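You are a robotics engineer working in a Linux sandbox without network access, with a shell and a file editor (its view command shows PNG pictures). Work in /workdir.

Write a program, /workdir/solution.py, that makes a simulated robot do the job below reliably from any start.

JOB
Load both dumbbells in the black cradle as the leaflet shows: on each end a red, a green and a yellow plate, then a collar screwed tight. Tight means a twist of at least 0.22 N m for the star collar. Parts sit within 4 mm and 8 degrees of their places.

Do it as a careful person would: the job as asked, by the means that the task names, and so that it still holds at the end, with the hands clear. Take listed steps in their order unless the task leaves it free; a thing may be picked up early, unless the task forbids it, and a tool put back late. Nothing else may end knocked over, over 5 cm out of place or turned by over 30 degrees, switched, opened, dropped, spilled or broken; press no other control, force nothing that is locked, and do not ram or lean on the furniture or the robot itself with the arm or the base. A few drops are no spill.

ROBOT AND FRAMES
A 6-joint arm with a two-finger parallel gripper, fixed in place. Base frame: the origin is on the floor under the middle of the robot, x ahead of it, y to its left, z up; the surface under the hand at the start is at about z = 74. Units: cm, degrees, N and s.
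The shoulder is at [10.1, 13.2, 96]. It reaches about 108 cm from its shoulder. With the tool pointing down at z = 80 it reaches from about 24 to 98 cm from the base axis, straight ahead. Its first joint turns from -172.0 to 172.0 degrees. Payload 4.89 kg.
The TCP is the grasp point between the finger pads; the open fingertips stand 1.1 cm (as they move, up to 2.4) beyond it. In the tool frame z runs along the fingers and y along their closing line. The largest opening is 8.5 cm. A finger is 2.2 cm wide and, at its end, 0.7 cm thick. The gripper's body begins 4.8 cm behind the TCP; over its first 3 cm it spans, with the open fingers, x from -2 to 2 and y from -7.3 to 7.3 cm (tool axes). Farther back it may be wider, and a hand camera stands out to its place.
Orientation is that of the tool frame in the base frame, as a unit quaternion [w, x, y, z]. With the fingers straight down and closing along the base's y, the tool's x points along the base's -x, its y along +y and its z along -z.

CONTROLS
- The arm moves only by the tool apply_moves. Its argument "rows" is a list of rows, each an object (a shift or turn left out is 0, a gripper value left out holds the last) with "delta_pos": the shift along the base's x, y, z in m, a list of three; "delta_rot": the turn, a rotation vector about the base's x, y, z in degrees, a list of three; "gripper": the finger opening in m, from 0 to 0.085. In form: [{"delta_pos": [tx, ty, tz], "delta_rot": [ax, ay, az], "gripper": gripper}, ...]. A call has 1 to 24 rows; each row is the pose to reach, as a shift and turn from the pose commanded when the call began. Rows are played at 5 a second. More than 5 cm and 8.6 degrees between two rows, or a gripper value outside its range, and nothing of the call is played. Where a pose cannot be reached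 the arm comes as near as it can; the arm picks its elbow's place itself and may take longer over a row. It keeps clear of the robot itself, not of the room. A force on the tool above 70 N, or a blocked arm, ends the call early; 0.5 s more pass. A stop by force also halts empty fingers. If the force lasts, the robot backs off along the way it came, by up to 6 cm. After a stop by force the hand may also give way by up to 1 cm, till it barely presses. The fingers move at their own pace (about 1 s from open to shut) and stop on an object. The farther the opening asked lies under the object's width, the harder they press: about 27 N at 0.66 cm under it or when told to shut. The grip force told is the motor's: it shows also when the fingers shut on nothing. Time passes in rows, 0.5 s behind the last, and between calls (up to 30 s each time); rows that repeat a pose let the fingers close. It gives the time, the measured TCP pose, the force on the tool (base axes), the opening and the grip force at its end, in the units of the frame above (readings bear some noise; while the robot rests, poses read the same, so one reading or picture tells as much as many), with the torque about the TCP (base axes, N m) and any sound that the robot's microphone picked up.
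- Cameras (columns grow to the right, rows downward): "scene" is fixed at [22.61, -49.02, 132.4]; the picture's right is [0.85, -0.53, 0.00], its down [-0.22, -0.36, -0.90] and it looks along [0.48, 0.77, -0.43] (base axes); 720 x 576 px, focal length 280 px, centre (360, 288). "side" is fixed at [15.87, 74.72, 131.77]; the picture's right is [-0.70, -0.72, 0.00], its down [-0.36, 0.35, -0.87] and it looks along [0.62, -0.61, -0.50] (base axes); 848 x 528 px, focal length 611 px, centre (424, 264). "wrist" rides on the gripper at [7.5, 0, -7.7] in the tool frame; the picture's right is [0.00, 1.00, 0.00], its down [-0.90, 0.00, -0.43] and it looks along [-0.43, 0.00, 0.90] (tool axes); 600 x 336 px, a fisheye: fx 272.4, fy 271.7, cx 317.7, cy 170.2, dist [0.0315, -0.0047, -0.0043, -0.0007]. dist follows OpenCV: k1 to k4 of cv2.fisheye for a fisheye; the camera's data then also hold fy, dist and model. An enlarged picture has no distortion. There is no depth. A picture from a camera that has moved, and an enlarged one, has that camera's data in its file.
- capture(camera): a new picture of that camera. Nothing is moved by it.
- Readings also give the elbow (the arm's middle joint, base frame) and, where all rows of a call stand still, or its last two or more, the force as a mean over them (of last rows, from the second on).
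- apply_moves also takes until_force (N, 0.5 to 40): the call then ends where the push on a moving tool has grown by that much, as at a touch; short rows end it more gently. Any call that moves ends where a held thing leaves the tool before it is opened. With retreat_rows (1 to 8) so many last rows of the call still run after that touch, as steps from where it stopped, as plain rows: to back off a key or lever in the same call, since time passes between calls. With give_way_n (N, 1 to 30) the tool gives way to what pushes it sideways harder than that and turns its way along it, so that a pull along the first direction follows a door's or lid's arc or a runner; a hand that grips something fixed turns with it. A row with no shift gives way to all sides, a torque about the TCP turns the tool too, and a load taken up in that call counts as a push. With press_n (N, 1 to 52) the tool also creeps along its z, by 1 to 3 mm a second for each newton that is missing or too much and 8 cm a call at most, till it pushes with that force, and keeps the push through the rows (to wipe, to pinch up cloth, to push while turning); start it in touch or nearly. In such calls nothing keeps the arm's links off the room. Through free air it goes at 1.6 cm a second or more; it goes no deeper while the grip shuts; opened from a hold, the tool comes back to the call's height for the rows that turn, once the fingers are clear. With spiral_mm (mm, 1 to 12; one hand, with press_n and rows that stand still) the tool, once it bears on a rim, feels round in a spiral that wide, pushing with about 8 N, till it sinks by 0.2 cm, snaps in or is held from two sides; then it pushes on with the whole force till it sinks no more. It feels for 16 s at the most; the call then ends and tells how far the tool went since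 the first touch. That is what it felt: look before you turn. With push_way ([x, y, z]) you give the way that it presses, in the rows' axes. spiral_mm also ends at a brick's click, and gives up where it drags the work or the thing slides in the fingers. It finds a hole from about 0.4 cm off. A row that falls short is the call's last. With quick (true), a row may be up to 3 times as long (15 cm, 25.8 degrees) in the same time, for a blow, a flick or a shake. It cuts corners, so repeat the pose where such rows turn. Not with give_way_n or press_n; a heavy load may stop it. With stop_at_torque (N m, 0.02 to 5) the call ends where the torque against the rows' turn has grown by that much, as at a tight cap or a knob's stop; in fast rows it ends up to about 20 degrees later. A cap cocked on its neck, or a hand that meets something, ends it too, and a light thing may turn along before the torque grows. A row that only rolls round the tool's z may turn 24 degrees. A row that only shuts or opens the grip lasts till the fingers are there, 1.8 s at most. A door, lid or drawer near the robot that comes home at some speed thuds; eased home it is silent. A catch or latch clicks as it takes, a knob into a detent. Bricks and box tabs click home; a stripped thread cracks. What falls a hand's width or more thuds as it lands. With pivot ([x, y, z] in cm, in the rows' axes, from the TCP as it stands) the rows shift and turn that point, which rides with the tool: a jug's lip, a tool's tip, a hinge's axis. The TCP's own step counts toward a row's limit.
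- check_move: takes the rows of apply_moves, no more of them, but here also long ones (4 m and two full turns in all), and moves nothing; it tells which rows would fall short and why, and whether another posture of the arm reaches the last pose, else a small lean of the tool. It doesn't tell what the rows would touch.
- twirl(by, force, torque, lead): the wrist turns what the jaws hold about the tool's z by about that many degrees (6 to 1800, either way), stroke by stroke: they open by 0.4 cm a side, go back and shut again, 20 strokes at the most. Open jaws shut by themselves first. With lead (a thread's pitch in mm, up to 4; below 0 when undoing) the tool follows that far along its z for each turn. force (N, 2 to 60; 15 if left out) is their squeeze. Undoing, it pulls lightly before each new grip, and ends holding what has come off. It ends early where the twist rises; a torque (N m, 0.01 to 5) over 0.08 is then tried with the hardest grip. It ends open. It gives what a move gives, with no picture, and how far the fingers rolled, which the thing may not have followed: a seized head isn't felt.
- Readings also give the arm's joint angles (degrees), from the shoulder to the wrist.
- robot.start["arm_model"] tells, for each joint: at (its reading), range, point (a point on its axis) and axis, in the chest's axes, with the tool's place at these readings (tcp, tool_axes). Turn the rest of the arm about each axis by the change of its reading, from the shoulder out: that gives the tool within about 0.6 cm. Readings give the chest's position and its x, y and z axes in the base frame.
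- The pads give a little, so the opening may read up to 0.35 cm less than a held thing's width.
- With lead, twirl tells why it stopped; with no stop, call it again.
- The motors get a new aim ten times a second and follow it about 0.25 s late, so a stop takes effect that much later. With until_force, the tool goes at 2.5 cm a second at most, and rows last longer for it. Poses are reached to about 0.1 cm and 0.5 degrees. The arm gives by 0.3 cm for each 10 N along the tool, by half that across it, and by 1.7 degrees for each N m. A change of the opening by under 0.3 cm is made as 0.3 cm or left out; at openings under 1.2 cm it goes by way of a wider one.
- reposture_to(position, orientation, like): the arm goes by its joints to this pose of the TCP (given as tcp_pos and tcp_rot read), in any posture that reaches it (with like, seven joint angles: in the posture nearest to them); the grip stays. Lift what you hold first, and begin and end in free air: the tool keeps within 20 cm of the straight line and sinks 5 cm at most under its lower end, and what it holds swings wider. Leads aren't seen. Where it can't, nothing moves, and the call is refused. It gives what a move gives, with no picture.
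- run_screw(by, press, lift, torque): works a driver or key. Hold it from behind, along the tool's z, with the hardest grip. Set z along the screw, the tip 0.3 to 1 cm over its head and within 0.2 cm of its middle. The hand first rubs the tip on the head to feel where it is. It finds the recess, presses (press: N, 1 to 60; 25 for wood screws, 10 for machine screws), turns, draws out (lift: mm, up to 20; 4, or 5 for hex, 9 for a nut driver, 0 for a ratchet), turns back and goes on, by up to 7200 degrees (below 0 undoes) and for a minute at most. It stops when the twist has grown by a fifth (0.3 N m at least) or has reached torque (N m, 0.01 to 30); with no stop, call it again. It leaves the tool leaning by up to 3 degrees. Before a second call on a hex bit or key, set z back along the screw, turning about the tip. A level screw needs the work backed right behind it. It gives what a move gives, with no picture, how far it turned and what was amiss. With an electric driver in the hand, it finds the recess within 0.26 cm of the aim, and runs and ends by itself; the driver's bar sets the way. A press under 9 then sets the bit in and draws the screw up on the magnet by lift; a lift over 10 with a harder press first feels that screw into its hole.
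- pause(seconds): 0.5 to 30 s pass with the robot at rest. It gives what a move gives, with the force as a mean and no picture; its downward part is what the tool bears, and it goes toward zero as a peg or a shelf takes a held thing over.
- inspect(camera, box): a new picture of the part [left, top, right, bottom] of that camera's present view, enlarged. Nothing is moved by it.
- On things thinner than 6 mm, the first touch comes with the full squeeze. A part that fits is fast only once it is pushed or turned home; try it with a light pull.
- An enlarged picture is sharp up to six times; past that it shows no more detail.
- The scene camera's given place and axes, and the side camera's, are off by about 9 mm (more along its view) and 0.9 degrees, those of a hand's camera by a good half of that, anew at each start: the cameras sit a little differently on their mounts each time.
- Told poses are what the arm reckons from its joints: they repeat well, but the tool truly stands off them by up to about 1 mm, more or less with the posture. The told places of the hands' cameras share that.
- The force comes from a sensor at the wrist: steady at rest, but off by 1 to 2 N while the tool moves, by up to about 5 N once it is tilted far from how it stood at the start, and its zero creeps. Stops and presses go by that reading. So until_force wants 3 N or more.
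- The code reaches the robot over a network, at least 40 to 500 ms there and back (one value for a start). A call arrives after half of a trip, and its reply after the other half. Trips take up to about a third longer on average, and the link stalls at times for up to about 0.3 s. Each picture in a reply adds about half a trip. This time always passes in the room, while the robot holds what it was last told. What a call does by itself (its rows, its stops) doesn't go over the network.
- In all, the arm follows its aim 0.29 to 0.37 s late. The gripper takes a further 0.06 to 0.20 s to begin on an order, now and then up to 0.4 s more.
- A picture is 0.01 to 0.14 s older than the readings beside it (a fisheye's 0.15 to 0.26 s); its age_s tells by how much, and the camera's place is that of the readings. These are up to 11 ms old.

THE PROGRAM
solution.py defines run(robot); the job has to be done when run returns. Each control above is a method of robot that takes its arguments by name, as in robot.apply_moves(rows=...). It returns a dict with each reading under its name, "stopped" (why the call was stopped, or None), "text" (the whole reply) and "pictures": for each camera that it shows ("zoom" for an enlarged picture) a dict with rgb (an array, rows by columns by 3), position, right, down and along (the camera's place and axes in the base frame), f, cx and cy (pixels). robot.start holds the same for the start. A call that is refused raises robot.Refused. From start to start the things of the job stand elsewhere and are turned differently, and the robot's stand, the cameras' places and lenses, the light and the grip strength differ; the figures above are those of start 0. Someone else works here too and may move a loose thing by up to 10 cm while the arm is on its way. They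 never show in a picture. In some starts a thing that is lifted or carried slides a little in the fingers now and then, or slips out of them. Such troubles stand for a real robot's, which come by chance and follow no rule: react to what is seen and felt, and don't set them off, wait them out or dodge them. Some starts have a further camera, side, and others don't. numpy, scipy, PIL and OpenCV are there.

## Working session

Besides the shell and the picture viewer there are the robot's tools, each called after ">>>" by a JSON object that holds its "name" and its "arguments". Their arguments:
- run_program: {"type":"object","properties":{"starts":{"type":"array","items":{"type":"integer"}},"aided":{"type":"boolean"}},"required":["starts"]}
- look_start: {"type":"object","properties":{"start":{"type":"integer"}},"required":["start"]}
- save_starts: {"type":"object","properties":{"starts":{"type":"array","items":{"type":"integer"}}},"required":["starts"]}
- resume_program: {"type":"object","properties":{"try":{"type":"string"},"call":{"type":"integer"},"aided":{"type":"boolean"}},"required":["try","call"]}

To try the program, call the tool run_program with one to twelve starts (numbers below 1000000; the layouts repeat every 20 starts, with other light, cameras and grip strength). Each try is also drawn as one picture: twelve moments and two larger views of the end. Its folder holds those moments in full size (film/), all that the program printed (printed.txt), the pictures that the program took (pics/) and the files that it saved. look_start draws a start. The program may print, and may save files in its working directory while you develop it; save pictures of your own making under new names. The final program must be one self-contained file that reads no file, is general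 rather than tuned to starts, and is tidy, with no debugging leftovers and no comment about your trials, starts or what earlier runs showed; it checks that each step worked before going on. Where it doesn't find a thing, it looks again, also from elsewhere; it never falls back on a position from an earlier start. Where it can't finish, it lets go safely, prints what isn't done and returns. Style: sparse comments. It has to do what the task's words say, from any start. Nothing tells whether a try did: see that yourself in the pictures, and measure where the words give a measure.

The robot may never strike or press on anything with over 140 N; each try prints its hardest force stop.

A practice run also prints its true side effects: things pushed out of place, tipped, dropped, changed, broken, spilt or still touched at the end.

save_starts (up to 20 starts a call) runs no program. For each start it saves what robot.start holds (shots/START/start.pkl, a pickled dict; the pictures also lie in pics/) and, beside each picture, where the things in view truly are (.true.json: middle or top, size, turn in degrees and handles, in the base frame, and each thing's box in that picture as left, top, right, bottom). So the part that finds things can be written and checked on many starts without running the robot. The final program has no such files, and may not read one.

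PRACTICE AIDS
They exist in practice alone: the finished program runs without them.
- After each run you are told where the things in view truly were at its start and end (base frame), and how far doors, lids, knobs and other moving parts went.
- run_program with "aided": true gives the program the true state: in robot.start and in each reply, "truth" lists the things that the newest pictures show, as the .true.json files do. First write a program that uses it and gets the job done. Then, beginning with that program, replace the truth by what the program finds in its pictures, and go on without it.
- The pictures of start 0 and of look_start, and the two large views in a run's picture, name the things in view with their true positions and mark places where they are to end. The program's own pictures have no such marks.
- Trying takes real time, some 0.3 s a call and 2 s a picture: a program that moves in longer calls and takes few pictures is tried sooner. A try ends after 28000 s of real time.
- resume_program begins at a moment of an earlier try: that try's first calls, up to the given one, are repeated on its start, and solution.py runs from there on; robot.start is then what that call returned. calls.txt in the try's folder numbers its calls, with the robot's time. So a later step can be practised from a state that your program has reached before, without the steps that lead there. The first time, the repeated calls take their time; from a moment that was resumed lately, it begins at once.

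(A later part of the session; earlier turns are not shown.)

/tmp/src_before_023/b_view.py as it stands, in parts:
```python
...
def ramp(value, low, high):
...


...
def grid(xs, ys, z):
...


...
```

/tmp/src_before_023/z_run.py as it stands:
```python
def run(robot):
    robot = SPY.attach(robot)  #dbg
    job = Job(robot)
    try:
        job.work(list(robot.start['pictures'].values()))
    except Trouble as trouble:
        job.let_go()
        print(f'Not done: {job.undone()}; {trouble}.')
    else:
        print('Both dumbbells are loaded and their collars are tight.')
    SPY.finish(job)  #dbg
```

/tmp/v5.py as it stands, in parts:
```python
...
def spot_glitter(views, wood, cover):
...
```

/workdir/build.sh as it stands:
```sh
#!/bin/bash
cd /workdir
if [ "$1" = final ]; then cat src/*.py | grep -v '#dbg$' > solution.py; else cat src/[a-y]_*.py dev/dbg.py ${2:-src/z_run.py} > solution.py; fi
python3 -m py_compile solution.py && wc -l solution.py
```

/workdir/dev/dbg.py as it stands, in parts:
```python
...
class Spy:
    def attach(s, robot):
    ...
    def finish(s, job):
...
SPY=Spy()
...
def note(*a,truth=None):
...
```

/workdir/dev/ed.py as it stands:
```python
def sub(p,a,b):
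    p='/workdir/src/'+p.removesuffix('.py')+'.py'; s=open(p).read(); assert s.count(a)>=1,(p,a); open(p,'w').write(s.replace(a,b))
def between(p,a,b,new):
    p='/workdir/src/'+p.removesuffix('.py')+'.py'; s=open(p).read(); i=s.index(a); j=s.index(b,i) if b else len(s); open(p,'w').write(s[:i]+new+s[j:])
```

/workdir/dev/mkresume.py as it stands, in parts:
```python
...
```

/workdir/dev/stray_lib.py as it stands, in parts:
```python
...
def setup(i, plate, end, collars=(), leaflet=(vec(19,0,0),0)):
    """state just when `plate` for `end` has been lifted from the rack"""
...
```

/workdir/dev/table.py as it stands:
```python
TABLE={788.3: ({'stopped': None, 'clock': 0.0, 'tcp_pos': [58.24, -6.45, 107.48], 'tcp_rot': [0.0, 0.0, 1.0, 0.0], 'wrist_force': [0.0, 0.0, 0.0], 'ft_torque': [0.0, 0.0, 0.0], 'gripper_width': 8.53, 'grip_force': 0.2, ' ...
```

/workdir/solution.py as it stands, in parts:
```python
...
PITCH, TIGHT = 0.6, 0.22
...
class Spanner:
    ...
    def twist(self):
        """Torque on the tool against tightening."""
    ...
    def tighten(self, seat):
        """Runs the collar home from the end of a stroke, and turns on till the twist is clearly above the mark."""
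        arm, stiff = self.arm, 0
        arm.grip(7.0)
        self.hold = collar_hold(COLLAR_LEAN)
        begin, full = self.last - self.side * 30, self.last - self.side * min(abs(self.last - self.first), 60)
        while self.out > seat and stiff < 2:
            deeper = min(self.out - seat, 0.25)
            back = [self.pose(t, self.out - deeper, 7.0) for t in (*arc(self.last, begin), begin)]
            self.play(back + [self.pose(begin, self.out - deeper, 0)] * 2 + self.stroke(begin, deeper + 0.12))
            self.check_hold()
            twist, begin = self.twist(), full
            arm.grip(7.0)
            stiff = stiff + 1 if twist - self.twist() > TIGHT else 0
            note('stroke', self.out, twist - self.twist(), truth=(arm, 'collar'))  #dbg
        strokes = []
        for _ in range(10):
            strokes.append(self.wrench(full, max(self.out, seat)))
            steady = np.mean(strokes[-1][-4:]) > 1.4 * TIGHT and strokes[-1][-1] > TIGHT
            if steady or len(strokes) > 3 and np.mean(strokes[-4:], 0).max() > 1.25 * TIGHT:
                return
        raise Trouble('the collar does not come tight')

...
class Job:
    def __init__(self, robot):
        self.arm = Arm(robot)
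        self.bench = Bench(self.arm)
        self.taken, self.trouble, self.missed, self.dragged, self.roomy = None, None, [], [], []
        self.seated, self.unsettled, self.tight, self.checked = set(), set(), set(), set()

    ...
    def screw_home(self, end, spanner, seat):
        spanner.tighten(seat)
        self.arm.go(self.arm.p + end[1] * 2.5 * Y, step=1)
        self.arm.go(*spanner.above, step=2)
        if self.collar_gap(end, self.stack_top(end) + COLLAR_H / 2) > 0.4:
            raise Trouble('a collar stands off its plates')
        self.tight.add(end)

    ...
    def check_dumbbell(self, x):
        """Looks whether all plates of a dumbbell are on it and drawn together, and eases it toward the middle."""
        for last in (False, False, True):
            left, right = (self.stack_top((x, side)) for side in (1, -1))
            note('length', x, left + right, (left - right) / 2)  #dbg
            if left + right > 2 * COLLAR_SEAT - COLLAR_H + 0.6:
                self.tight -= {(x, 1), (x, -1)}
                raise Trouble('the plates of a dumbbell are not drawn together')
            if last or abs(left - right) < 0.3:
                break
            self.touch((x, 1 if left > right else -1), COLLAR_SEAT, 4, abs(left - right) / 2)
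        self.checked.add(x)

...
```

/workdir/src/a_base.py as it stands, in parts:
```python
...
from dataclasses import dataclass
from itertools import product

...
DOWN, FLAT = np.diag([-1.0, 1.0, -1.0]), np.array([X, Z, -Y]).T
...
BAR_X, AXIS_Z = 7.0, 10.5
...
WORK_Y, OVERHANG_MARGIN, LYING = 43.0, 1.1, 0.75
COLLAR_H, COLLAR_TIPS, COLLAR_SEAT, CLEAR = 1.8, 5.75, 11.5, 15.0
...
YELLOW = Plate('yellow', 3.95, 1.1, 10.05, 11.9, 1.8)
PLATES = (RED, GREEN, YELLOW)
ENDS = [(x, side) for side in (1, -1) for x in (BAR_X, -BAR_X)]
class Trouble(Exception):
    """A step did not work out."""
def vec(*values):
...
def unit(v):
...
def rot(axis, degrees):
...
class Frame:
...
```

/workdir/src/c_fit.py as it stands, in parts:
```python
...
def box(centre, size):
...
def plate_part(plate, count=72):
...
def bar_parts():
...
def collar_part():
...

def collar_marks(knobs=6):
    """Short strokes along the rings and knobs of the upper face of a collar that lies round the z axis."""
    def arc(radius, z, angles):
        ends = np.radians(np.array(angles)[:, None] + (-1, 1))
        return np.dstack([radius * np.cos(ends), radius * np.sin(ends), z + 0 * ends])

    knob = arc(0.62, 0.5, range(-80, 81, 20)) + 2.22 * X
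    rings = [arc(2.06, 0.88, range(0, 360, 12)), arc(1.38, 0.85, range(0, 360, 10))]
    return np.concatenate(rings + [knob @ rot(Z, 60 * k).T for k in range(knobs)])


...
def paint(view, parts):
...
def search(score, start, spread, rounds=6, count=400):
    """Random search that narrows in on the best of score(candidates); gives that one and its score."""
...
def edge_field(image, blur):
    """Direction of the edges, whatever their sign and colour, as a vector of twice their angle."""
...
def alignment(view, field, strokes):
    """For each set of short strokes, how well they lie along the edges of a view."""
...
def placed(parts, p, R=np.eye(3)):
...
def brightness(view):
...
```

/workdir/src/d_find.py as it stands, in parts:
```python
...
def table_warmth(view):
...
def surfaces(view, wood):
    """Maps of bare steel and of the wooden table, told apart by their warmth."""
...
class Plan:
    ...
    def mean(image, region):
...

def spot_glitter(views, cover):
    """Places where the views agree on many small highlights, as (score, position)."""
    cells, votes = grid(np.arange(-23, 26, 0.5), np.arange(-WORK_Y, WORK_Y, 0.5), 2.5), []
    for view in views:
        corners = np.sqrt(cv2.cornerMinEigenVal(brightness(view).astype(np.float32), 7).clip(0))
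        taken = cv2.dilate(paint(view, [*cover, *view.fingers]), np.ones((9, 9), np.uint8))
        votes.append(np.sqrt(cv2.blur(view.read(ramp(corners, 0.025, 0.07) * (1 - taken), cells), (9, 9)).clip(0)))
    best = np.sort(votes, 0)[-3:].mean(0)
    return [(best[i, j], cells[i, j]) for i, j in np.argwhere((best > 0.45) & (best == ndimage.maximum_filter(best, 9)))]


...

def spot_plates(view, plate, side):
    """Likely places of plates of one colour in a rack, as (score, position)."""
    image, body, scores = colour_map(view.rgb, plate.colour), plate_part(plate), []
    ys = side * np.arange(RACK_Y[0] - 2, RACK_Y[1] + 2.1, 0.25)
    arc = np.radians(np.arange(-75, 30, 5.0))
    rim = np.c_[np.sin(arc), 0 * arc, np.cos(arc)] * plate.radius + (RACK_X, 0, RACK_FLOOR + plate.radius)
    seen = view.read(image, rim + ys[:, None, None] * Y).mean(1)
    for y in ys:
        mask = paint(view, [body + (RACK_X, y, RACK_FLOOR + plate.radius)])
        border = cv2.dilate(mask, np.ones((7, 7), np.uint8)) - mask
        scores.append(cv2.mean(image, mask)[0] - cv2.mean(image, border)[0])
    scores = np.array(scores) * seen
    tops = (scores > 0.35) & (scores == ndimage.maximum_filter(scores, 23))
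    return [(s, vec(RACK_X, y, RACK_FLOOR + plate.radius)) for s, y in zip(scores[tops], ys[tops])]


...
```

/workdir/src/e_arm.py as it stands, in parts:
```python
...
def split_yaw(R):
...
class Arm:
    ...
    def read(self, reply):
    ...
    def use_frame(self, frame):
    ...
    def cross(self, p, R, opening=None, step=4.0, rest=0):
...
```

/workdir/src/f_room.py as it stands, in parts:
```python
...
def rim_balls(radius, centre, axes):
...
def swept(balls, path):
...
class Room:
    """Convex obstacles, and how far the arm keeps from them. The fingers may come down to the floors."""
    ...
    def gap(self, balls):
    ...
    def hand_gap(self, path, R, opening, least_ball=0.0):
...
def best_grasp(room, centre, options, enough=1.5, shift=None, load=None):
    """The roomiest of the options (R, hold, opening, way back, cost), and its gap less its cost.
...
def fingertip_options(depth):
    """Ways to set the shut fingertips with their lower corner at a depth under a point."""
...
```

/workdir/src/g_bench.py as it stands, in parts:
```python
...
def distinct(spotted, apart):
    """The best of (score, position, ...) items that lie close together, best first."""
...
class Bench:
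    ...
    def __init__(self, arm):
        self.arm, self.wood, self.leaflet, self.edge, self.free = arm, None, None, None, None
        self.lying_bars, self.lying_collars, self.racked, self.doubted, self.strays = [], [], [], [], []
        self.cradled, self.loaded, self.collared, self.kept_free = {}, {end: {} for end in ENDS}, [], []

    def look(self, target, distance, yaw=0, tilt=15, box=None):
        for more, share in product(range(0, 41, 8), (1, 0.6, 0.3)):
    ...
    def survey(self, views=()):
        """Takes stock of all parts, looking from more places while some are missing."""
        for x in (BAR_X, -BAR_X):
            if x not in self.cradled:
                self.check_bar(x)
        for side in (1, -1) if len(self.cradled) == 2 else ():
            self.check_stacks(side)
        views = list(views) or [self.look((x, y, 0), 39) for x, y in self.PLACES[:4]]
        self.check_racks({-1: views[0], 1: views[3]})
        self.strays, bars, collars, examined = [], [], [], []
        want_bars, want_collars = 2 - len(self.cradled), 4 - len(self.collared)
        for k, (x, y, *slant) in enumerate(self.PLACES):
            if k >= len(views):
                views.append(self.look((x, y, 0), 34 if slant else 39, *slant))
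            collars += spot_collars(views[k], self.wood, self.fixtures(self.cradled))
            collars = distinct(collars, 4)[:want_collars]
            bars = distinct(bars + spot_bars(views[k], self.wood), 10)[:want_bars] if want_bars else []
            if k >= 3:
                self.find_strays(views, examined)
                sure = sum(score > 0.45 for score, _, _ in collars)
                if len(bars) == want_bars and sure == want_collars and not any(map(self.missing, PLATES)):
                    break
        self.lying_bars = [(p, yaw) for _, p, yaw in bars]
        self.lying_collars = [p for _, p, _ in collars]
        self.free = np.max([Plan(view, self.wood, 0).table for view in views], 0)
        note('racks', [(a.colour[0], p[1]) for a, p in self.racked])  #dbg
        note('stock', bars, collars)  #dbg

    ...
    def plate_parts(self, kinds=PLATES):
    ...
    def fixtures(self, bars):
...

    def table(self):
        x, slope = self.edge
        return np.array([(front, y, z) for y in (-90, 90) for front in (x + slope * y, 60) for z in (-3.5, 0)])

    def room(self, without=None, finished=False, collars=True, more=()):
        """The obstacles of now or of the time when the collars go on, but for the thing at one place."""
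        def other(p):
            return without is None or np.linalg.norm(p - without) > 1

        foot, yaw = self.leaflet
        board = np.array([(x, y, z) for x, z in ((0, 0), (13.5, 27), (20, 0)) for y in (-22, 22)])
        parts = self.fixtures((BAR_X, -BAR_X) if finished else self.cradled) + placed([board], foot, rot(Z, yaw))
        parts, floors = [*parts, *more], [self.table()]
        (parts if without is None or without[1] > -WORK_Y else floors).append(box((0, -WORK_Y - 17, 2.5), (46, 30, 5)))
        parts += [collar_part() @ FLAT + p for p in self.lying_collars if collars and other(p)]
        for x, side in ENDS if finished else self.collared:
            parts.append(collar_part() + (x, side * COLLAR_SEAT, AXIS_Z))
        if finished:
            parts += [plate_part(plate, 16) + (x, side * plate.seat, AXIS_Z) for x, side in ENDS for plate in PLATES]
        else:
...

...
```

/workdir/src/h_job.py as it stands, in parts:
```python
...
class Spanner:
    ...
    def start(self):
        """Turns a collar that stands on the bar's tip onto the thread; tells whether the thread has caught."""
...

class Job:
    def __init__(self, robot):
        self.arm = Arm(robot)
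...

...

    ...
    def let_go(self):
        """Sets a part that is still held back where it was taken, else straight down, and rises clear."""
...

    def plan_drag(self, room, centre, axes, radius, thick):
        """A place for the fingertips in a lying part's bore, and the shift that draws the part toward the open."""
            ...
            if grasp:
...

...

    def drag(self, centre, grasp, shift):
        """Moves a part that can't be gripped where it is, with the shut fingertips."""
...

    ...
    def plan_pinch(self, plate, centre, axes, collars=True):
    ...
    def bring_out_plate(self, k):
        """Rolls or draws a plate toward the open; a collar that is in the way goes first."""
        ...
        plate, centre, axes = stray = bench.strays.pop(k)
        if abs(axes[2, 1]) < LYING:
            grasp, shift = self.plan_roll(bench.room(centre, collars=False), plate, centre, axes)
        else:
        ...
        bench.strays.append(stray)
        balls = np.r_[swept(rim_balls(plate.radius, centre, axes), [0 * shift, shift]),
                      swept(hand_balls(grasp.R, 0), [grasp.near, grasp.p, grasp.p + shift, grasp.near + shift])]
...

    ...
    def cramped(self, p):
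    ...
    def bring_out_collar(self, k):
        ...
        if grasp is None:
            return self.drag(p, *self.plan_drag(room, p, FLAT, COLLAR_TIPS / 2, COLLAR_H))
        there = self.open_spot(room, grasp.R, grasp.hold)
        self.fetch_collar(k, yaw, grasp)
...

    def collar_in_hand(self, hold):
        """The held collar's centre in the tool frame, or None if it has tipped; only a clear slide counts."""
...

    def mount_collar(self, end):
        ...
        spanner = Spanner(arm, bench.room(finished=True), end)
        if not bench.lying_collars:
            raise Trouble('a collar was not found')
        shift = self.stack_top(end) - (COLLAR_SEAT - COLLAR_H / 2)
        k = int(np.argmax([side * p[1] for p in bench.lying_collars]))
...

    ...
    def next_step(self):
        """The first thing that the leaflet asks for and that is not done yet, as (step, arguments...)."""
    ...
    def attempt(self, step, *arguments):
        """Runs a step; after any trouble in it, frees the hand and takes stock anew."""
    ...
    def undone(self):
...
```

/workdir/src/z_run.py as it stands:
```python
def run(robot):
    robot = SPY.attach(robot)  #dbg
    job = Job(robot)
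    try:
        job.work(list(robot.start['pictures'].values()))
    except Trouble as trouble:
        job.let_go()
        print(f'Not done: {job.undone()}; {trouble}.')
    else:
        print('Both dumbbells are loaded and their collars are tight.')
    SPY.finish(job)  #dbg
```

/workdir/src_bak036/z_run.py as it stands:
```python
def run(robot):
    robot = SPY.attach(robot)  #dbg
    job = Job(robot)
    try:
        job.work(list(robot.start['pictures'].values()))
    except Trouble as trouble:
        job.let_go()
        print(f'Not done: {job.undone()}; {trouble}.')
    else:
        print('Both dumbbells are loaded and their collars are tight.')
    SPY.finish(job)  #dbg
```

```bash
cd /workdir && cat > /tmp/e4.py <<'EOF'
exec(open('/workdir/dev/ed.py').read())
between('d_find','def spot_glitter(','def spot_plates(view','''def spot_glitter(views, wood, cover):
    """Places where the views agree on many small highlights of steel, as (score, position)."""
    cells, votes = grid(np.arange(-23, 26, 0.5), np.arange(-WORK_Y, WORK_Y, 0.5), 2.5), []
    for view in views:
        light = brightness(view).astype(np.float32)
        corners = ramp(np.sqrt(cv2.cornerMinEigenVal(light, 7).clip(0)), 0.025, 0.07)
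        taken = cv2.dilate(paint(view, [*cover, *view.fingers]), np.ones((9, 9), np.uint8))
        shine = surfaces(view, wood)[0] * ramp(light, 0.55, 0.85) * corners * (1 - taken)
        votes.append(np.sqrt(cv2.blur(view.read(shine, cells), (9, 9)).clip(0)))
    best = np.sort(votes, 0)[-3:].mean(0)
    return [(best[i, j], cells[i, j]) for i, j in np.argwhere(best > 0.2)]


def pose_collar(views, place, cover):
    """Rough centre and axes of a collar that stands or leans near a place, by the rings on its faces."""
    rings = collar_marks(knobs=0)[::2]
    fields = [edge_field(view.rgb, 0.8) * (1 - paint(view, [*cover, *view.fingers]))[..., None] for view in views]

    def score(tried):
        turns, scores = Rotation.from_euler('xz', tried[:, 3:], degrees=True).as_matrix(), []
        faces = [np.einsum('nij,mkj->nmki', turns, rings * (1, 1, side)) + tried[:, None, None, :3] for side in (1, -1)]
        for view, field in zip(views, fields):
            facing = turns[:, :, 2] @ unit(view.place - place)
            strokes = np.where((facing > 0)[:, None, None, None], *faces)
            scores.append(alignment(view, field, strokes) * ramp(abs(facing), 0.15, 0.45))
        return np.sort(scores, 0)[-3:].mean(0) - 0.03 * ((tried[:, :2] - place[:2]) ** 2).sum(1)

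    x, _ = max((search(score, [*place, tilt, yaw], [0.6, 0.6, 0.2, 10, 15], 7, 200)
                for tilt in (50, 90, 130) for yaw in range(0, 180, 45)), key=lambda result: result[1])
    return x[:3], rot(Z, x[4]) @ rot(X, x[3]) @ FLAT


''')
sub('g_bench','''        self.cradled, self.loaded, self.collared, self.kept_free = {}, {end: {} for end in ENDS}, [], []
''','''        self.cradled, self.loaded, self.collared, self.kept_free = {}, {end: {} for end in ENDS}, [], []
        self.standing_collar = None
''')
sub('g_bench','''        self.strays, bars, collars, examined = [], [], [], []
''','''        self.strays, self.standing_collar, bars, collars, examined = [], None, [], [], []
''')
sub('g_bench','''                sure = sum(score > 0.45 for score, _, _ in collars)
                if len(bars) == want_bars and sure == want_collars and not any(map(self.missing, PLATES)):
                    break
''','''                sure = [p for score, p, _ in collars if score > 0.5]
                if len(bars) == want_bars and len(sure) == want_collars and not any(map(self.missing, PLATES)):
                    break
        else:
            if all(YELLOW in stack for stack in self.loaded.values()):
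                self.find_standing_collar(views, sure)
''')
sub('g_bench','''    def table(self):
''','''    def find_standing_collar(self, views, lying):
        """Notes a collar that stands on its knobs or leans on something."""
        cover = [part for x in self.cradled for part in placed(bar_parts(), (x, 0, AXIS_Z))] + self.plate_parts()
        cover += [self.board(), *collar_parts(lying, self.collared)]
        for _, place in distinct(spot_glitter(views, self.wood, cover), 5)[:2]:
            centre, axes = pose_collar(views, place, cover)
            note('glitter', _, place, centre, axes[:, 1])  #dbg
            if centre[2] > 2 or abs(axes[2, 1]) < LYING:
                self.standing_collar = centre, axes
                return

    def board(self):
        """The leaflet and the room behind it."""
        foot, yaw = self.leaflet
        return np.array([(x, y, z) for x, z in ((0, 0), (13.5, 27), (20, 0)) for y in (-22, 22)]) @ rot(Z, yaw).T + foot

    def table(self):
''')
between('g_bench','''        foot, yaw = self.leaflet
        board = np.array''','''        if finished:
            parts += [plate_part''','''        parts = [*self.fixtures((BAR_X, -BAR_X) if finished else self.cradled), self.board(), *more]
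        parts += collar_parts(filter(other, self.lying_collars if collars else []), ENDS if finished else self.collared)
        floors = [self.table()]
        (parts if without is None or without[1] > -WORK_Y else floors).append(box((0, -WORK_Y - 17, 2.5), (46, 30, 5)))
''')
sub('c_fit','''def collar_marks(''','''def collar_parts(lying, ends):
    """Collars that lie at some places, and collars on some ends of the bars."""
    return ([collar_part() @ FLAT + p for p in lying]
            + [collar_part() + (x, side * COLLAR_SEAT, AXIS_Z) for x, side in ends])


def collar_marks(''')
between('h_job','    def plan_drag(','    def drag(','''    def tried(self, centre):
        """The ways in which a part was pushed or drawn from this place before."""
        return [unit(shift) for place, shift in self.dragged if np.linalg.norm(place - centre) < 1.5]

    def open_shifts(self, room, centre, axes, radius):
        """Shifts along the table that are free for a part: those toward the open first, those tried before last."""
        rim, tried = rim_balls(radius, centre + 0.2 * Z, axes), self.tried(centre)
        shifts = [rot(Z, angle) @ X * length for angle in range(0, 360, 15) for length in (4, 7, 10)]
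        shifts = [(room.gap(rim_balls(radius, centre + shift + 4 * Z, axes)) - 0.2 * max(centre[0] + shift[0], 0)
                   - 3 * sum(way @ unit(shift) > 0.8 for way in tried), shift) for shift in shifts
                  if centre[0] + shift[0] > self.bench.edge[0] + radius + 2 * centre[2] - 1]
        least = min(room.gap(rim) - 0.1, 0)
        free = [(score, shift) for score, shift in shifts if room.gap(swept(rim, [0.3 * shift, shift])) > least]
        return [shift for _, shift in distinct(free, 1.5)]

    def rolling_shifts(self, room, plate, centre, axes):
        """Shifts that roll a standing plate to where the hand can take it."""
        rim, ahead = rim_balls(plate.radius, centre + 0.2 * Z, axes), unit(np.cross(axes[:, 1], Z))
        for way, length in product(sorted((ahead, -ahead), key=lambda way: way[0]), np.arange(4, 22, 1.5)):
            shift = length * way
            if (centre[0] + shift[0] > self.bench.edge[0] + 2 * plate.radius
                    and room.gap(swept(rim, [0.3 * shift, shift + 1.5 * way])) > -0.2
                    and all(self.plan_pinch(plate, centre + shift + more * way, axes, False) for more in (-1.5, 1.5))):
                yield shift

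    def drags(self, room, centre, axes, radius, thick):
        """Places for the fingertips in a part's bore, each with a shift that draws the part toward the open."""
        top, depth = centre + thick / 2 * Z, 0.6 + 1.5 * np.hypot(*axes[:2, 1])
        options = [(R, hold, *rest) for R, hold, *rest in fingertip_options(depth)
                   if room.hand_gap([top - R @ hold], R, 0) > 0.15]
        for shift in self.open_shifts(room, centre, axes, radius):
            if grasp := best_grasp(room, top, options, 1, shift)[0]:
                yield grasp, shift

    def pushes(self, room, body, height, shifts):
        """Places for the fingertips behind a standing body, each with one of the shifts."""
        itself, centre = Room(self.arm, [body], [self.bench.table()]), body.mean(0)
        options = list(fingertip_options(centre[2] - height))
        for shift in shifts:
            way = unit(shift)
            behind = centre + (((body - centre) @ way).min() - 1.2) * way
            clear = [(R, hold, 0, back, cost) for R, hold, _, back, cost in options if abs(R[:, 1] @ way) > 0.9
                     and itself.hand_gap([behind - R @ hold + 9 * back, behind - R @ hold], R, 0) > 0.15]
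            if grasp := best_grasp(room, behind, clear, 1, shift + 0.5 * way)[0]:
                yield grasp, shift + 0.5 * way

''')
between('h_job','''        if abs(axes[2, 1]) < LYING:
            grasp, shift = self.plan_roll''','''        balls = np.r_[swept(rim_balls''','''        room, body = bench.room(centre, collars=False), plate_part(plate, 24) @ axes.T + centre
        drags = self.drags(room, centre, axes, plate.radius, plate.thick)
        rolls = self.pushes(room, body, centre[2] - 1, self.rolling_shifts(room, plate, centre, axes))
        pushes = self.pushes(room, body, max(centre[2] - 1, 0.3), self.open_shifts(room, centre, axes, plate.radius))
        grasp, shift = first_plan(drags, pushes) if abs(axes[2, 1]) >= LYING else first_plan(rolls, drags, pushes)
        bench.strays.append(stray)
''')
sub('h_job','''            return self.drag(p, *self.plan_drag(room, p, FLAT, COLLAR_TIPS / 2, COLLAR_H))
''','''            return self.drag(p, *first_plan(self.drags(room, p, FLAT, COLLAR_TIPS / 2, COLLAR_H)))
''')
sub('h_job','''    def collar_in_hand(''','''    def topple_collar(self, centre, axes):
        """Pushes a standing collar toward the open: high up, so that it falls over, or low down if that was tried."""
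        bench = self.bench
        bench.lying_collars = [p for p in bench.lying_collars if np.linalg.norm(p - centre) > 4]
        room, body = bench.room(centre), collar_part() @ axes.T + centre
        shifts = self.open_shifts(room, centre, axes, COLLAR_TIPS / 2)
        shifts[:12] = sorted(shifts[:12], key=lambda shift: -abs(unit(shift) @ axes[:, 1]))
        heights = (0.5, 3.1) if len(self.tried(centre)) % 2 else (3.1, 0.5)
        self.drag(centre, *first_plan(*(self.pushes(room, body, height, shifts) for height in heights),
                                      self.drags(room, centre, axes, COLLAR_TIPS / 2, COLLAR_H)))

    def collar_in_hand(''')
sub('h_job','''        if not bench.lying_collars:
            raise Trouble('a collar was not found')
''','''        if bench.standing_collar:
            return self.topple_collar(*bench.standing_collar)
        if not bench.lying_collars:
            raise Trouble('a collar was not found')
''')
sub('h_job','''class Job:
''','''def first_plan(*plans):
    for plan in chain(*plans):
        return plan
    raise Trouble('a part is where the hand has no room')


class Job:
''')
sub('a_base','from itertools import product','from itertools import chain, product')
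EOF
python3 /tmp/e4.py; cat > /tmp/p2.py <<'EOF'
exec(open('/workdir/dev/stray_lib.py').read())
def ax(n): return Rotation.align_vectors([n],[Y])[0].as_matrix()
def show(self,centre,grasp,shift): print('   ->',centre,grasp.p,split_yaw(grasp.R),shift)
Job.drag=show
for i,c,n in ((6,(6.41,-17.72,3.03),(-0.01,0.61,0.79)),(18,(6.98,-12,3.69),(-0.01,-0.85,0.52)),(6,(7.61,12.25,3.43),(-0.02,0.77,0.64)),(4,(7.29,-15.96,2.45),(-0.01,0.43,0.9)),(6,(7,14,4.2),(0,1,0)),(6,(6,11.6,0.6),(0,0,1))):
    job=setup(i,YELLOW,(7.0,int(np.sign(c[1])))); job.bench.strays=[(YELLOW,vec(*c),ax(vec(*n)))]
    t=time.time(); print(i,c)
    try: job.bring_out_plate(0)
    except Trouble as e: print(e)
    print('   %.1fs'%(time.time()-t))
for i in (1,6,3):
  for c,n in (((-4.8,10.5,2.6),(0.49,-0.87,0.06)),((4.63,16.88,2.7),(0.08,-0.87,0.49)),((-10.1,9.2,2.4),(0.41,-0.91,0)),((7,-14,2.55),(0,1,0)),((7,10,2.55),(1,0,0)),((-14,-20,2.55),(1,0.3,0))):
    job=setup(i,YELLOW,(-7.0,-1)); job.bench.loaded[-7.0,-1][YELLOW]=10.05; job.bench.collared=ENDS[:1]
    t=time.time(); print(i,c,n)
    try: job.topple_collar(vec(*c),ax(vec(*n)))
    except Trouble as e: print(e)
    print('   %.1fs'%(time.time()-t))
EOF
python3 /tmp/p2.py
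```

```text
6 (6.41, -17.72, 3.03)
a part is where the hand has no room
   19.1s
18 (6.98, -12, 3.69)
   -> [  6.98 -12.     3.69] [ 11.88 -13.07   5.08] (np.float64(-92.67333093693543), array([ 0.08,  0.84, -0.  ])) [-15.     0.18   0.  ]
   3.0s
6 (7.61, 12.25, 3.43)
   -> [ 7.61 12.25  3.43] [ 7.35 13.24  4.63] (np.float64(104.99999999989501), array([-0.  ,  0.84,  0.  ])) [-6.76  1.81  0.  ]
   3.9s
4 (7.29, -15.96, 2.45)
   -> [  7.29 -15.96   2.45] [  7.24 -16.04   4.32] (np.float64(-119.99999999987995), array([ 0.  ,  0.44, -0.  ])) [-10.   0.   0.]
   1.1s
6 (7, 14, 4.2)
   -> [ 7.  14.   4.2] [11.86 15.    5.59] (np.float64(117.32666906285453), array([0.08, 0.84, 0.  ])) [-7.5 -0.  -0. ]
   2.5s
6 (6, 11.6, 0.6)
   -> [ 6.  11.6  0.6] [ 5.75 12.61  2.94] (np.float64(92.67333093693543), array([-0.08,  0.84,  0.  ])) [-9.66  2.59  0.  ]
   1.8s
1 (-4.8, 10.5, 2.6) (0.49, -0.87, 0.06)
   -> [-4.8 10.5  2.6] [-1.1  11.08  5.18] (np.float64(89.99999999991002), array([-0.  ,  1.08,  0.  ])) [-10.14   2.72   0.  ]
   3.6s
1 (4.63, 16.88, 2.7) (0.08, -0.87, 0.49)
   -> [ 4.63 16.88  2.7 ] [ 6.08 20.69  5.62] (np.float64(134.999999999865), array([-0. ,  0.7,  0. ])) [-3.75 -6.5   0.  ]
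   0.4s
1 (-10.1, 9.2, 2.4) (0.41, -0.91, 0)
   -> [-10.1   9.2   2.4] [-13.49   6.47   5.18] (np.float64(149.99999999985), array([-0.  ,  1.08,  0.  ])) [5.25 9.09 0.  ]
   6.0s
1 (7, -14, 2.55) (0, 1, 0)
   -> [  7.   -14.     2.55] [ 10.41 -16.73   5.62] (np.float64(-104.99999999989495), array([ 0. ,  0.7, -0. ])) [-6.5   3.75  0.  ]
   0.7s
1 (7, 10, 2.55) (1, 0, 0)
a part is where the hand has no room
   19.0s
1 (-14, -20, 2.55) (1, 0.3, 0)
   -> [-14.   -20.     2.55] [-11.58 -17.71   5.67] (np.float64(-59.99999999994), array([ 0.  ,  0.44, -0.  ])) [-3.18 -3.18  0.  ]
   0.2s
6 (-4.8, 10.5, 2.6) (0.49, -0.87, 0.06)
   -> [-4.8 10.5  2.6] [-1.1  11.08  5.18] (np.float64(89.99999999991002), array([-0.  ,  1.08,  0.  ])) [-10.14   2.72   0.  ]
   3.4s
6 (4.63, 16.88, 2.7) (0.08, -0.87, 0.49)
   -> [ 4.63 16.88  2.7 ] [ 6.08 20.69  5.62] (np.float64(134.999999999865), array([-0. ,  0.7,  0. ])) [-3.75 -6.5   0.  ]
   0.4s
6 (-10.1, 9.2, 2.4) (0.41, -0.91, 0)
   -> [-10.1   9.2   2.4] [-12.63   5.95   5.16] (np.float64(157.22720236457087), array([-0.12,  1.09,  0.  ])) [ 2.72 10.14  0.  ]
   3.8s
6 (7, -14, 2.55) (0, 1, 0)
   -> [  7.   -14.     2.55] [ 10.41 -16.73   5.62] (np.float64(-104.99999999989495), array([ 0. ,  0.7, -0. ])) [-6.5   3.75  0.  ]
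   0.7s
6 (7, 10, 2.55) (1, 0, 0)
a part is where the hand has no room
   18.8s
6 (-14, -20, 2.55) (1, 0.3, 0)
   -> [-14.   -20.     2.55] [-11.58 -17.71   5.67] (np.float64(-59.99999999994), array([ 0.  ,  0.44, -0.  ])) [-3.18 -3.18  0.  ]
   0.2s
3 (-4.8, 10.5, 2.6) (0.49, -0.87, 0.06)
   -> [-4.8 10.5  2.6] [-1.1  11.08  5.18] (np.float64(89.99999999991002), array([-0.  ,  1.08,  0.  ])) [-10.14   2.72   0.  ]
   3.2s
3 (4.63, 16.88, 2.7) (0.08, -0.87, 0.49)
   -> [ 4.63 16.88  2.7 ] [ 6.08 20.69  5.62] (np.float64(134.999999999865), array([-0. ,  0.7,  0. ])) [-3.75 -6.5   0.  ]
   0.4s
3 (-10.1, 9.2, 2.4) (0.41, -0.91, 0)
   -> [-10.1   9.2   2.4] [-13.36   6.68   5.18] (np.float64(146.39273009638237), array([0.06, 1.08, 0.  ])) [5.25 9.09 0.  ]
   5.6s
3 (7, -14, 2.55) (0, 1, 0)
   -> [  7.   -14.     2.55] [ 10.41 -16.73   5.62] (np.float64(-104.99999999989495), array([ 0. ,  0.7, -0. ])) [-6.5   3.75  0.  ]
   0.7s
3 (7, 10, 2.55) (1, 0, 0)
a part is where the hand has no room
   17.2s
3 (-14, -20, 2.55) (1, 0.3, 0)
   -> [-14.   -20.     2.55] [-11.58 -17.71   5.67] (np.float64(-59.99999999994), array([ 0.  ,  0.44, -0.  ])) [-3.18 -3.18  0.  ]
   0.2s
```

```bash
cd /workdir && cat > /tmp/e5.py <<'EOF'
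exec(open('/workdir/dev/ed.py').read())
between('h_job','    def drags(','    def drag(','''    def drags(self, room, centre, axes, radius, thick):
        """Places for the fingertips in a part's bore, each with a shift that draws the part toward the open."""
        top, shifts = centre + thick / 2 * Z, self.open_shifts(room, centre, axes, radius)
        for depth in sorted({0.6 + round(share * np.hypot(*axes[:2, 1]), 1) for share in (1.5, 0)}, reverse=True):
            options = [(R, hold, *rest) for R, hold, *rest in fingertip_options(depth)
                       if room.hand_gap([top - R @ hold], R, 0) > 0.15]
            for shift in shifts:
                if grasp := best_grasp(room, top, options, 1, shift)[0]:
                    yield grasp, shift

    def pushes(self, room, body, height, shifts):
        """Places for the fingertips behind a standing body, each with one of the shifts."""
        itself, centre = Room(self.arm, [body], [self.bench.table()]), body.mean(0)
        options = list(fingertip_options(centre[2] - height))
        for shift in shifts:
            way = unit(shift)
            for aside in (0, 1.5, -1.5):
                behind = centre + (((body - centre) @ way).min() - 1.2) * way + aside * np.cross(Z, way)
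                clear = [(R, hold, 0, back, cost) for R, hold, _, back, cost in options if abs(R[:, 1] @ way) > 0.9
                         and room.hand_gap([behind - R @ hold], R, 0) > 0.15
                         and itself.hand_gap([behind - R @ hold + 9 * back, behind - R @ hold], R, 0) > 0.15]
                if grasp := best_grasp(room, behind, clear, 1, shift + 0.5 * way)[0]:
                    yield grasp, shift + 0.5 * way

''')
EOF
python3 /tmp/e5.py; sed -i 's/^for i in (1,6,3):/for i in (6,):/' /tmp/p2.py; python3 /tmp/p2.py
```

```text
6 (6.41, -17.72, 3.03)
   -> [  6.41 -17.72   3.03] [ 11.32 -16.31   4.59] (np.float64(-91.33132498420082), array([ 0.1 ,  0.44, -0.  ])) [-10.5   0.    0. ]
   2.0s
18 (6.98, -12, 3.69)
   -> [  6.98 -12.     3.69] [ 11.88 -13.07   5.08] (np.float64(-92.67333093693543), array([ 0.08,  0.84, -0.  ])) [-15.     0.18   0.  ]
   2.9s
6 (7.61, 12.25, 3.43)
   -> [ 7.61 12.25  3.43] [ 7.35 13.24  4.58] (np.float64(104.99999999989501), array([-0.  ,  0.84,  0.  ])) [-6.76  1.81  0.  ]
   3.6s
4 (7.29, -15.96, 2.45)
   -> [  7.29 -15.96   2.45] [  7.24 -16.04   4.37] (np.float64(-119.99999999987995), array([ 0.  ,  0.44, -0.  ])) [-10.   0.   0.]
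   1.0s
6 (7, 14, 4.2)
   -> [ 7.  14.   4.2] [11.86 15.    5.59] (np.float64(117.32666906285453), array([0.08, 0.84, 0.  ])) [-7.5 -0.  -0. ]
   2.3s
6 (6, 11.6, 0.6)
   -> [ 6.  11.6  0.6] [ 5.75 12.61  2.94] (np.float64(92.67333093693543), array([-0.08,  0.84,  0.  ])) [-9.66  2.59  0.  ]
   1.6s
6 (-4.8, 10.5, 2.6) (0.49, -0.87, 0.06)
   -> [-4.8 10.5  2.6] [-0.84 11.39  5.35] (np.float64(86.87451550798397), array([0.07, 0.96, 0.  ])) [-9.09  5.25  0.  ]
   4.7s
6 (4.63, 16.88, 2.7) (0.08, -0.87, 0.49)
   -> [ 4.63 16.88  2.7 ] [ 6.08 20.69  5.62] (np.float64(134.999999999865), array([-0. ,  0.7,  0. ])) [-3.75 -6.5   0.  ]
   0.3s
6 (-10.1, 9.2, 2.4) (0.41, -0.91, 0)
   -> [-10.1   9.2   2.4] [-11.49   5.46   5.18] (np.float64(-138.60726990333262), array([ 0.06,  1.08, -0.  ])) [-5.25  9.09  0.  ]
   0.5s
6 (7, -14, 2.55) (0, 1, 0)
   -> [  7.   -14.     2.55] [ 10.41 -16.73   5.62] (np.float64(-104.99999999989495), array([ 0. ,  0.7, -0. ])) [-6.5   3.75  0.  ]
   0.6s
6 (7, 10, 2.55) (1, 0, 0)
   -> [ 7.   10.    2.55] [ 3.56 12.29  5.16] (np.float64(112.77279763515912), array([0.12, 1.09, 0.  ])) [7.24 1.94 0.  ]
   20.1s
6 (-14, -20, 2.55) (1, 0.3, 0)
   -> [-14.   -20.     2.55] [-11.58 -17.71   5.67] (np.float64(-59.99999999994), array([ 0.  ,  0.44, -0.  ])) [-3.18 -3.18  0.  ]
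   0.3s
```

```bash
cd /workdir && python3 dev/mkresume.py 043_start201:820 043_start206:923 043_start203:1238 043_start218:936 && cat > dev/ex21_body.py <<'EOF'
def run(robot):
    clock=robot.start.get('clock',0)
    robot = SPY.attach(robot)
    s,cal,el=TABLE[min(TABLE,key=lambda t:abs(t-clock))]; robot.start=dict(s)
    job = Job(robot); b=job.bench
    try:
        job.arm.read(robot.pause(seconds=0.5)); job.arm.use_frame(Frame(cal[:3],cal[3])); job.arm.eye=vec(*cal[4:10])
        b.edge=tuple(el[:2]); b.leaflet=(vec(*el[2:5]),el[5]); b.cradled={7.0:0,-7.0:0}; job.seated={7.0,-7.0}
        if clock>2200: b.collared=[(7.0,1)]; job.tight={(7.0,1)}
        b.wood=table_warmth(b.look((-14,0,0),39)); b.survey()
        for _ in range(8):
            step=job.next_step()
            if not step or not (b.strays or b.standing_collar): break
            job.attempt(*step)
        if all(YELLOW in st for st in b.loaded.values()):
            for _ in range(3):
                cr=[k for k,p in enumerate(b.lying_collars) if job.cramped(p)]
                if cr: job.attempt(job.bring_out_collar,cr[0])
            note('collars',b.lying_collars)
    except Trouble as trouble:
        job.let_go()
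        print(f'Not done: {job.undone()}; {trouble}.')
    SPY.finish(job)
EOF
(cat dev/table.py; cat dev/ex21_body.py) > dev/ex21.py; ./build.sh dbg dev/ex21.py; python3 dev/lint.py
```

```text
2235 solution.py
import time
def run
method Job work
local finish {'s', 'job'}
attr tag
attr pos
undefined set()
```

>>> {"name": "resume_program", "arguments": {"try": "043_start201", "call": 820, "aided": true}}

```text
start 201: the program ran to its end; ended at 1790 s after 99 calls; force stops 0; side effects: none; picture: runs/044_start201/film.png
truly, at the start (base frame, cm): dumbbell bar middle [57.3, 17.6, 76.1], turned -177.0 degrees; large red plate middle [81.5, 29.1, 80.3], turned 0.0 degrees; medium green plate middle [81.5, 33.5, 79.6], turned 0.0 degrees; small yellow plate middle [81.5, 24.7, 78.6], turned 0.0 degrees; large red plate middle [81.5, 11.5, 80.3], turned 0.0 degrees; medium green plate middle [81.5, 20.3, 79.6], turned 0.0 degrees; small yellow plate middle [81.5, 15.9, 78.6], turned 0.0 degrees; dumbbell bar middle [68.3, -31.6, 76.1], turned 100.0 degrees; large red plate middle [81.5, -36.3, 80.3], turned 0.0 degrees; medium green plate middle [81.5, -31.9, 79.6], turned 0.0 degrees; small yellow plate middle [81.5, -27.5, 78.6], turned 0.0 degrees; large red plate middle [81.5, -40.7, 80.3], turned 0.0 degrees; medium green plate middle [81.5, -45.1, 79.6], turned 0.0 degrees; small yellow plate middle [81.5, -49.5, 78.6], turned 0.0 degrees; star collar middle [56.3, -7.7, 74.9], turned 145.0 degrees; star collar middle [76.9, 5.0, 74.9], turned -80.0 degrees
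truly, at the end (base frame, cm): dumbbell bar middle [81.0, -8.2, 84.5], turned 180.0 degrees; large red plate middle [67.0, -0.8, 84.4], turned 180.0 degrees; medium green plate middle [67.0, 0.6, 84.4], turned -180.0 degrees; small yellow plate middle [67.0, 1.8, 84.4], turned 180.0 degrees; large red plate middle [81.0, -0.7, 84.4], turned 180.0 degrees; medium green plate middle [81.0, 0.6, 84.4], turned 0.0 degrees; small yellow plate middle [81.0, 1.8, 84.4], turned 0.0 degrees; dumbbell bar middle [67.0, -8.3, 84.5], turned 0.0 degrees; large red plate middle [81.0, -15.7, 84.4], turned 180.0 degrees; medium green plate middle [81.0, -17.1, 84.4], turned -180.0 degrees; small yellow plate middle [81.0, -18.3, 84.4], turned 0.0 degrees; large red plate middle [67.0, -15.8, 84.4], turned 180.0 degrees; medium green plate middle [67.0, -17.1, 84.4], turned 0.0 degrees; small yellow plate middle [67.0, -18.3, 84.4], turned 180.0 degrees; star collar middle [56.3, -7.7, 74.9], turned 145.0 degrees; star collar middle [58.0, -38.1, 74.9], turned -75.0 degrees
```

>>> {"name": "resume_program", "arguments": {"try": "043_start206", "call": 923, "aided": true}}

```text
start 206: the program ran to its end; ended at 2074 s after 118 calls; force stops 0; side effects: none; picture: runs/045_start206/film.png
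truly, at the start (base frame, cm): dumbbell bar middle [70.0, 31.8, 76.1], turned 176.0 degrees; large red plate middle [91.5, 39.1, 80.3], turned 0.0 degrees; medium green plate middle [91.5, 43.5, 79.6], turned 0.0 degrees; small yellow plate middle [91.5, 34.7, 78.6], turned 0.0 degrees; large red plate middle [91.5, 21.5, 80.3], turned 0.0 degrees; medium green plate middle [91.5, 30.3, 79.6], turned 0.0 degrees; small yellow plate middle [91.5, 25.9, 78.6], turned 0.0 degrees; dumbbell bar middle [70.4, -23.9, 76.1], turned 92.0 degrees; large red plate middle [91.5, -26.3, 80.3], turned 0.0 degrees; medium green plate middle [91.5, -21.9, 79.6], turned 0.0 degrees; small yellow plate middle [91.5, -17.5, 78.6], turned 0.0 degrees; large red plate middle [91.5, -30.7, 80.3], turned 0.0 degrees; medium green plate middle [91.5, -35.1, 79.6], turned 0.0 degrees; small yellow plate middle [91.5, -39.5, 78.6], turned 0.0 degrees; star collar middle [97.4, -9.9, 74.9], turned 130.0 degrees; star collar middle [95.7, 13.4, 74.9], turned 56.0 degrees
truly, at the end (base frame, cm): dumbbell bar middle [77.0, 1.7, 84.5], turned 0.0 degrees; large red plate middle [77.0, 9.2, 84.4], turned -180.0 degrees; medium green plate middle [77.0, 10.6, 84.4], turned -180.0 degrees; small yellow plate middle [77.0, 11.8, 84.4], turned -180.0 degrees; large red plate middle [91.0, 9.3, 84.4], turned 0.0 degrees; medium green plate middle [91.0, 10.6, 84.4], turned 180.0 degrees; small yellow plate middle [91.0, 11.8, 84.4], turned 180.0 degrees; dumbbell bar middle [91.0, 1.8, 84.5], turned 0.0 degrees; large red plate middle [91.0, -5.7, 84.4], turned 0.0 degrees; medium green plate middle [91.0, -7.1, 84.4], turned 0.0 degrees; small yellow plate middle [91.0, -9.8, 84.4], turned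 -180.0 degrees; large red plate middle [77.0, -5.8, 84.4], turned -180.0 degrees; medium green plate middle [77.0, -7.1, 84.4], turned -180.0 degrees; small yellow plate middle [91.5, -39.5, 78.6], turned 0.0 degrees; star collar middle [68.1, 38.1, 74.9], turned 91.0 degrees; star collar middle [68.0, 13.9, 74.9], turned 31.0 degrees
```

```bash
cd /workdir; for r in 044_start201 045_start206; do echo == $r; grep -v "shot\|cradled\|racks\| stack" runs/$r/log.txt | cut -c1-200 | head -40; done
```

```text
== 044_start201
  33 1669.9 glitter 0.30 [-4.00 10.00 2.50] [-4.78 10.35 2.51] [0.49 -0.87 0.05]
  33 1669.9 stock () ((0.80 [-16.10 -15.03 0.90] -30.87) (0.80 [-17.68 0.16 0.90] 24.72) (0.77 [-15.85 -30.07 0.90] -15.61))
  33 1669.9 STEP mount_collar ((7.00 1))
  34 1669.9 drag [-4.78 10.35 2.51] [-7.42 7.42 0.00] (63.61 [-0.06 1.08 0.00])
  59 1732.5 stock () ((0.80 [-16.05 -15.28 0.90] 28.36) (0.79 [-17.63 0.28 0.90] 25.38) (0.57 [-16.09 -29.99 0.90] -13.38) (0.53 [-6.97 12.02 0.90] -81.79))
  72 1732.5 STEP bring_out_collar (3)
  74 1743.5 collar ((0.68 [-16.03 -30.20 0.90] -17.30) (0.71 [-17.71 0.16 0.90] 26.22) (0.53 [-16.18 -15.10 0.90] 26.89))
  76 1748.2 collar ((0.68 [-16.13 -15.27 0.90] -29.00) (0.61 [-17.87 0.28 0.90] 26.50) (0.62 [-6.95 12.06 0.90] -23.46))
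  81 1748.2 grasp [-6.66 12.71 2.31] (66.54 [-0.00 0.96 0.00]) [2.94 6.76 5.16] 7.00
  86 1761.9 collar again [-6.95 12.06 0.90] [-7.05 12.06 0.90] -0.19 0.73
  89 1768.8 take 5.80 [0.99 -0.05 0.17]
  97 1785.8 set down [-15.65 24.61 2.31] [-0.01 -0.05 -0.00]
  99 1790.3 collars ([-16.05 -15.28 0.90] [-17.63 0.28 0.90] [-16.09 -29.99 0.90] [-16.00 24.00 0.90])
  99 1790.3 END
== 045_start206
  15 1858.7 stray? yellow 0.78 [5.00 -19.00 6.00]
  21 1876.3 examined yellow [6.43 -17.68 2.96] [-0.01 0.61 0.79] 0.71
  21 1876.3 stock () ((0.79 [-16.91 -10.00 0.90] 30.13) (0.78 [-4.90 -27.92 0.90] -30.57) (0.60 [-16.13 11.98 0.90] 31.50) (0.57 [-15.95 36.12 0.90] -29.95))
  21 1876.3 STEP load_plate (yellow (7.00 -1))
  22 1876.3 drag [6.43 -17.68 2.96] [-10.50 0.00 0.00] (-77.67 [0.20 0.44 -0.00])
  43 1927.2 stray? yellow 0.72 [-2.00 -20.50 1.00]
  49 1944.9 examined yellow [-0.40 -19.27 0.94] [-0.09 -0.00 1.00] 0.74
  49 1944.9 stock () ((0.80 [-16.95 -10.02 0.90] 29.99) (0.79 [-4.89 -27.92 0.90] 29.69) (0.63 [-15.92 36.08 0.90] -27.55) (0.60 [-16.14 11.97 0.90] -30.45))
  49 1944.9 STEP load_plate (yellow (7.00 -1))
  57 1944.9 wall [-0.57 -21.67 2.95] (0.00 [0.00 -0.09 0.00]) [0.00 2.40 2.02] [-22.95 -30.00 0.55] (0.00 [0.00 0.00 0.00])
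  61 1958.3 plate again [-0.40 -19.27 0.94] [-0.43 -19.27 1.00] 0.90 T bench [-0.40 -19.36 0.89] tool [0.01 2.32 6.13] yaw 106.0 tilt 176
  64 1965.9 feel_in [0.00 0.00 0.00] 1.38 1.10 [-0.39 0.09 -0.14]
  65 1968.2 wall grip 3.27 [-0.11 -0.18 -0.53]
  73 1986.2 set down [-22.95 -32.40 2.57] [-0.02 0.00 0.17]
  75 1991.1 leave bore 0 -3.22 [0.44 0.15 -3.26] T bench [-23.01 -29.56 3.89] tool [0.01 2.86 2.11] yaw 107.0 tilt 179
  83 2006.7 leave bore 5 -3.22 [0.44 0.19 -1.42] T bench [-22.91 -29.76 0.49] tool [-0.08 2.66 5.54] yaw 107.0 tilt 180
  90 2020.8 examined yellow [-22.99 -29.70 0.61] [-0.03 0.01 1.00] 0.94
  90 2020.8 STEP load_plate (yellow (7.00 -1))
  97 2020.8 pinch [-27.46 -30.78 0.50] (-50.73 [1.59 -0.04 -0.00]) [-1.90 0.00 4.19] True
 101 2035.1 plate again [-22.99 -29.70 0.61] [-22.98 -29.74 0.62] 0.84 T bench [-22.91 -29.76 0.49] tool [-1.91 -0.18 7.92] yaw 107.0 tilt 180
 105 2043.7 take 1.12 [-9.60 -0.74 -4.23]
 106 2046.8 plate plan None (0.50 12)
 112 2059.5 plate in hand [-0.00 0.06 0.15] 1.00 T bench [7.10 -15.06 10.49] tool [-1.97 0.03 4.21] yaw 180.0 tilt 91
 115 2067.6 feel_in [0.00 0.00 0.00] 1.90 1.45 [-0.96 0.22 -0.40]
 116 2069.7 home 0.55 11.84 [-1.10 -0.12 -4.40] T bench [7.10 -11.86 10.49] tool [-1.99 -0.02 4.24] yaw 180.0 tilt 90
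 118 2073.7 END
```

```bash
cd /workdir && cp -r src src_bak045 && ./build.sh final && python3 dev/lint.py; awk 'length>120' solution.py; grep -n "note(\|SPY\|dbg\|open(\|truth" solution.py; grep -n "#" solution.py | grep -v "# ------"; tail -14 solution.py; python3 -m pyflakes solution.py 2>&1 | head
```

```text
2134 solution.py
def run
undefined set()
        plates = sum(len(PLATES) - len(stack) for stack in bench.loaded.values())
        return (f'{2 - len(bench.cradled)} bar(s) to lay in, {plates} plate(s) to load, '
                f'{len(ENDS) - len(self.tight)} collar(s) to tighten')


def run(robot):
    job = Job(robot)
    try:
        job.work(list(robot.start['pictures'].values()))
    except Trouble as trouble:
        job.let_go()
        print(f'Not done: {job.undone()}; {trouble}.')
    else:
        print('Both dumbbells are loaded and their collars are tight.')
python3.13: No module named pyflakes
```

```bash
cd /workdir && cat > /tmp/e6.py <<'EOF'
exec(open('/workdir/dev/ed.py').read())
sub('h_job','''        """Runs the collar home from the end of a stroke, and turns on till the twist is clearly above the mark."""''','''        """Runs the collar home from the end of a stroke and turns on till it is clearly tight; gives the twist."""''')
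sub('h_job','''            steady = np.mean(strokes[-1][-4:]) > 1.4 * TIGHT and strokes[-1][-1] > TIGHT
            if steady or len(strokes) > 3 and np.mean(strokes[-4:], 0).max() > 1.25 * TIGHT:
                return
''','''            lasting, repeated = np.mean(strokes[-1][-4:]), np.mean(strokes[-4:], 0).max()
            if lasting > 1.4 * TIGHT and strokes[-1][-1] > TIGHT:
                return lasting
            if len(strokes) > 3 and repeated > 1.25 * TIGHT:
                return repeated
''')
sub('h_job','self.seated, self.unsettled, self.tight, self.checked = set(), set(), set(), set()','self.seated, self.unsettled, self.checked, self.tight = set(), set(), set(), {}')
sub('h_job','''        spanner.tighten(seat)
''','''        twist = spanner.tighten(seat)
''')
sub('h_job','self.tight.add(end)','self.tight[end] = twist')
sub('h_job','self.tight -= {(x, 1), (x, -1)}','self.tight = {end: twist for end, twist in self.tight.items() if end[0] != x}')
sub('z_run',"""        print('Both dumbbells are loaded and their collars are tight.')""","""        twists = ', '.join(f'{twist:.2f}' for twist in job.tight.values())
        print(f'Both dumbbells are loaded; their collars were tightened with {twists} N m.')""")
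EOF
python3 /tmp/e6.py; ./build.sh final && python3 dev/lint.py; awk 'length>120' solution.py; grep -n "self.tight\|job.tight" solution.py; cp solution.py final_046.py
```

```text
2137 solution.py
def run
undefined set()
1486:        self.seated, self.unsettled, self.checked, self.tight = set(), set(), set(), {}
2037:        self.tight[end] = twist
2059:                self.tight = {end: twist for end, twist in self.tight.items() if end[0] != x}
2084:            if end not in self.tight:
2125:                f'{len(ENDS) - len(self.tight)} collar(s) to tighten')
2136:        twists = ', '.join(f'{twist:.2f}' for twist in job.tight.values())
```

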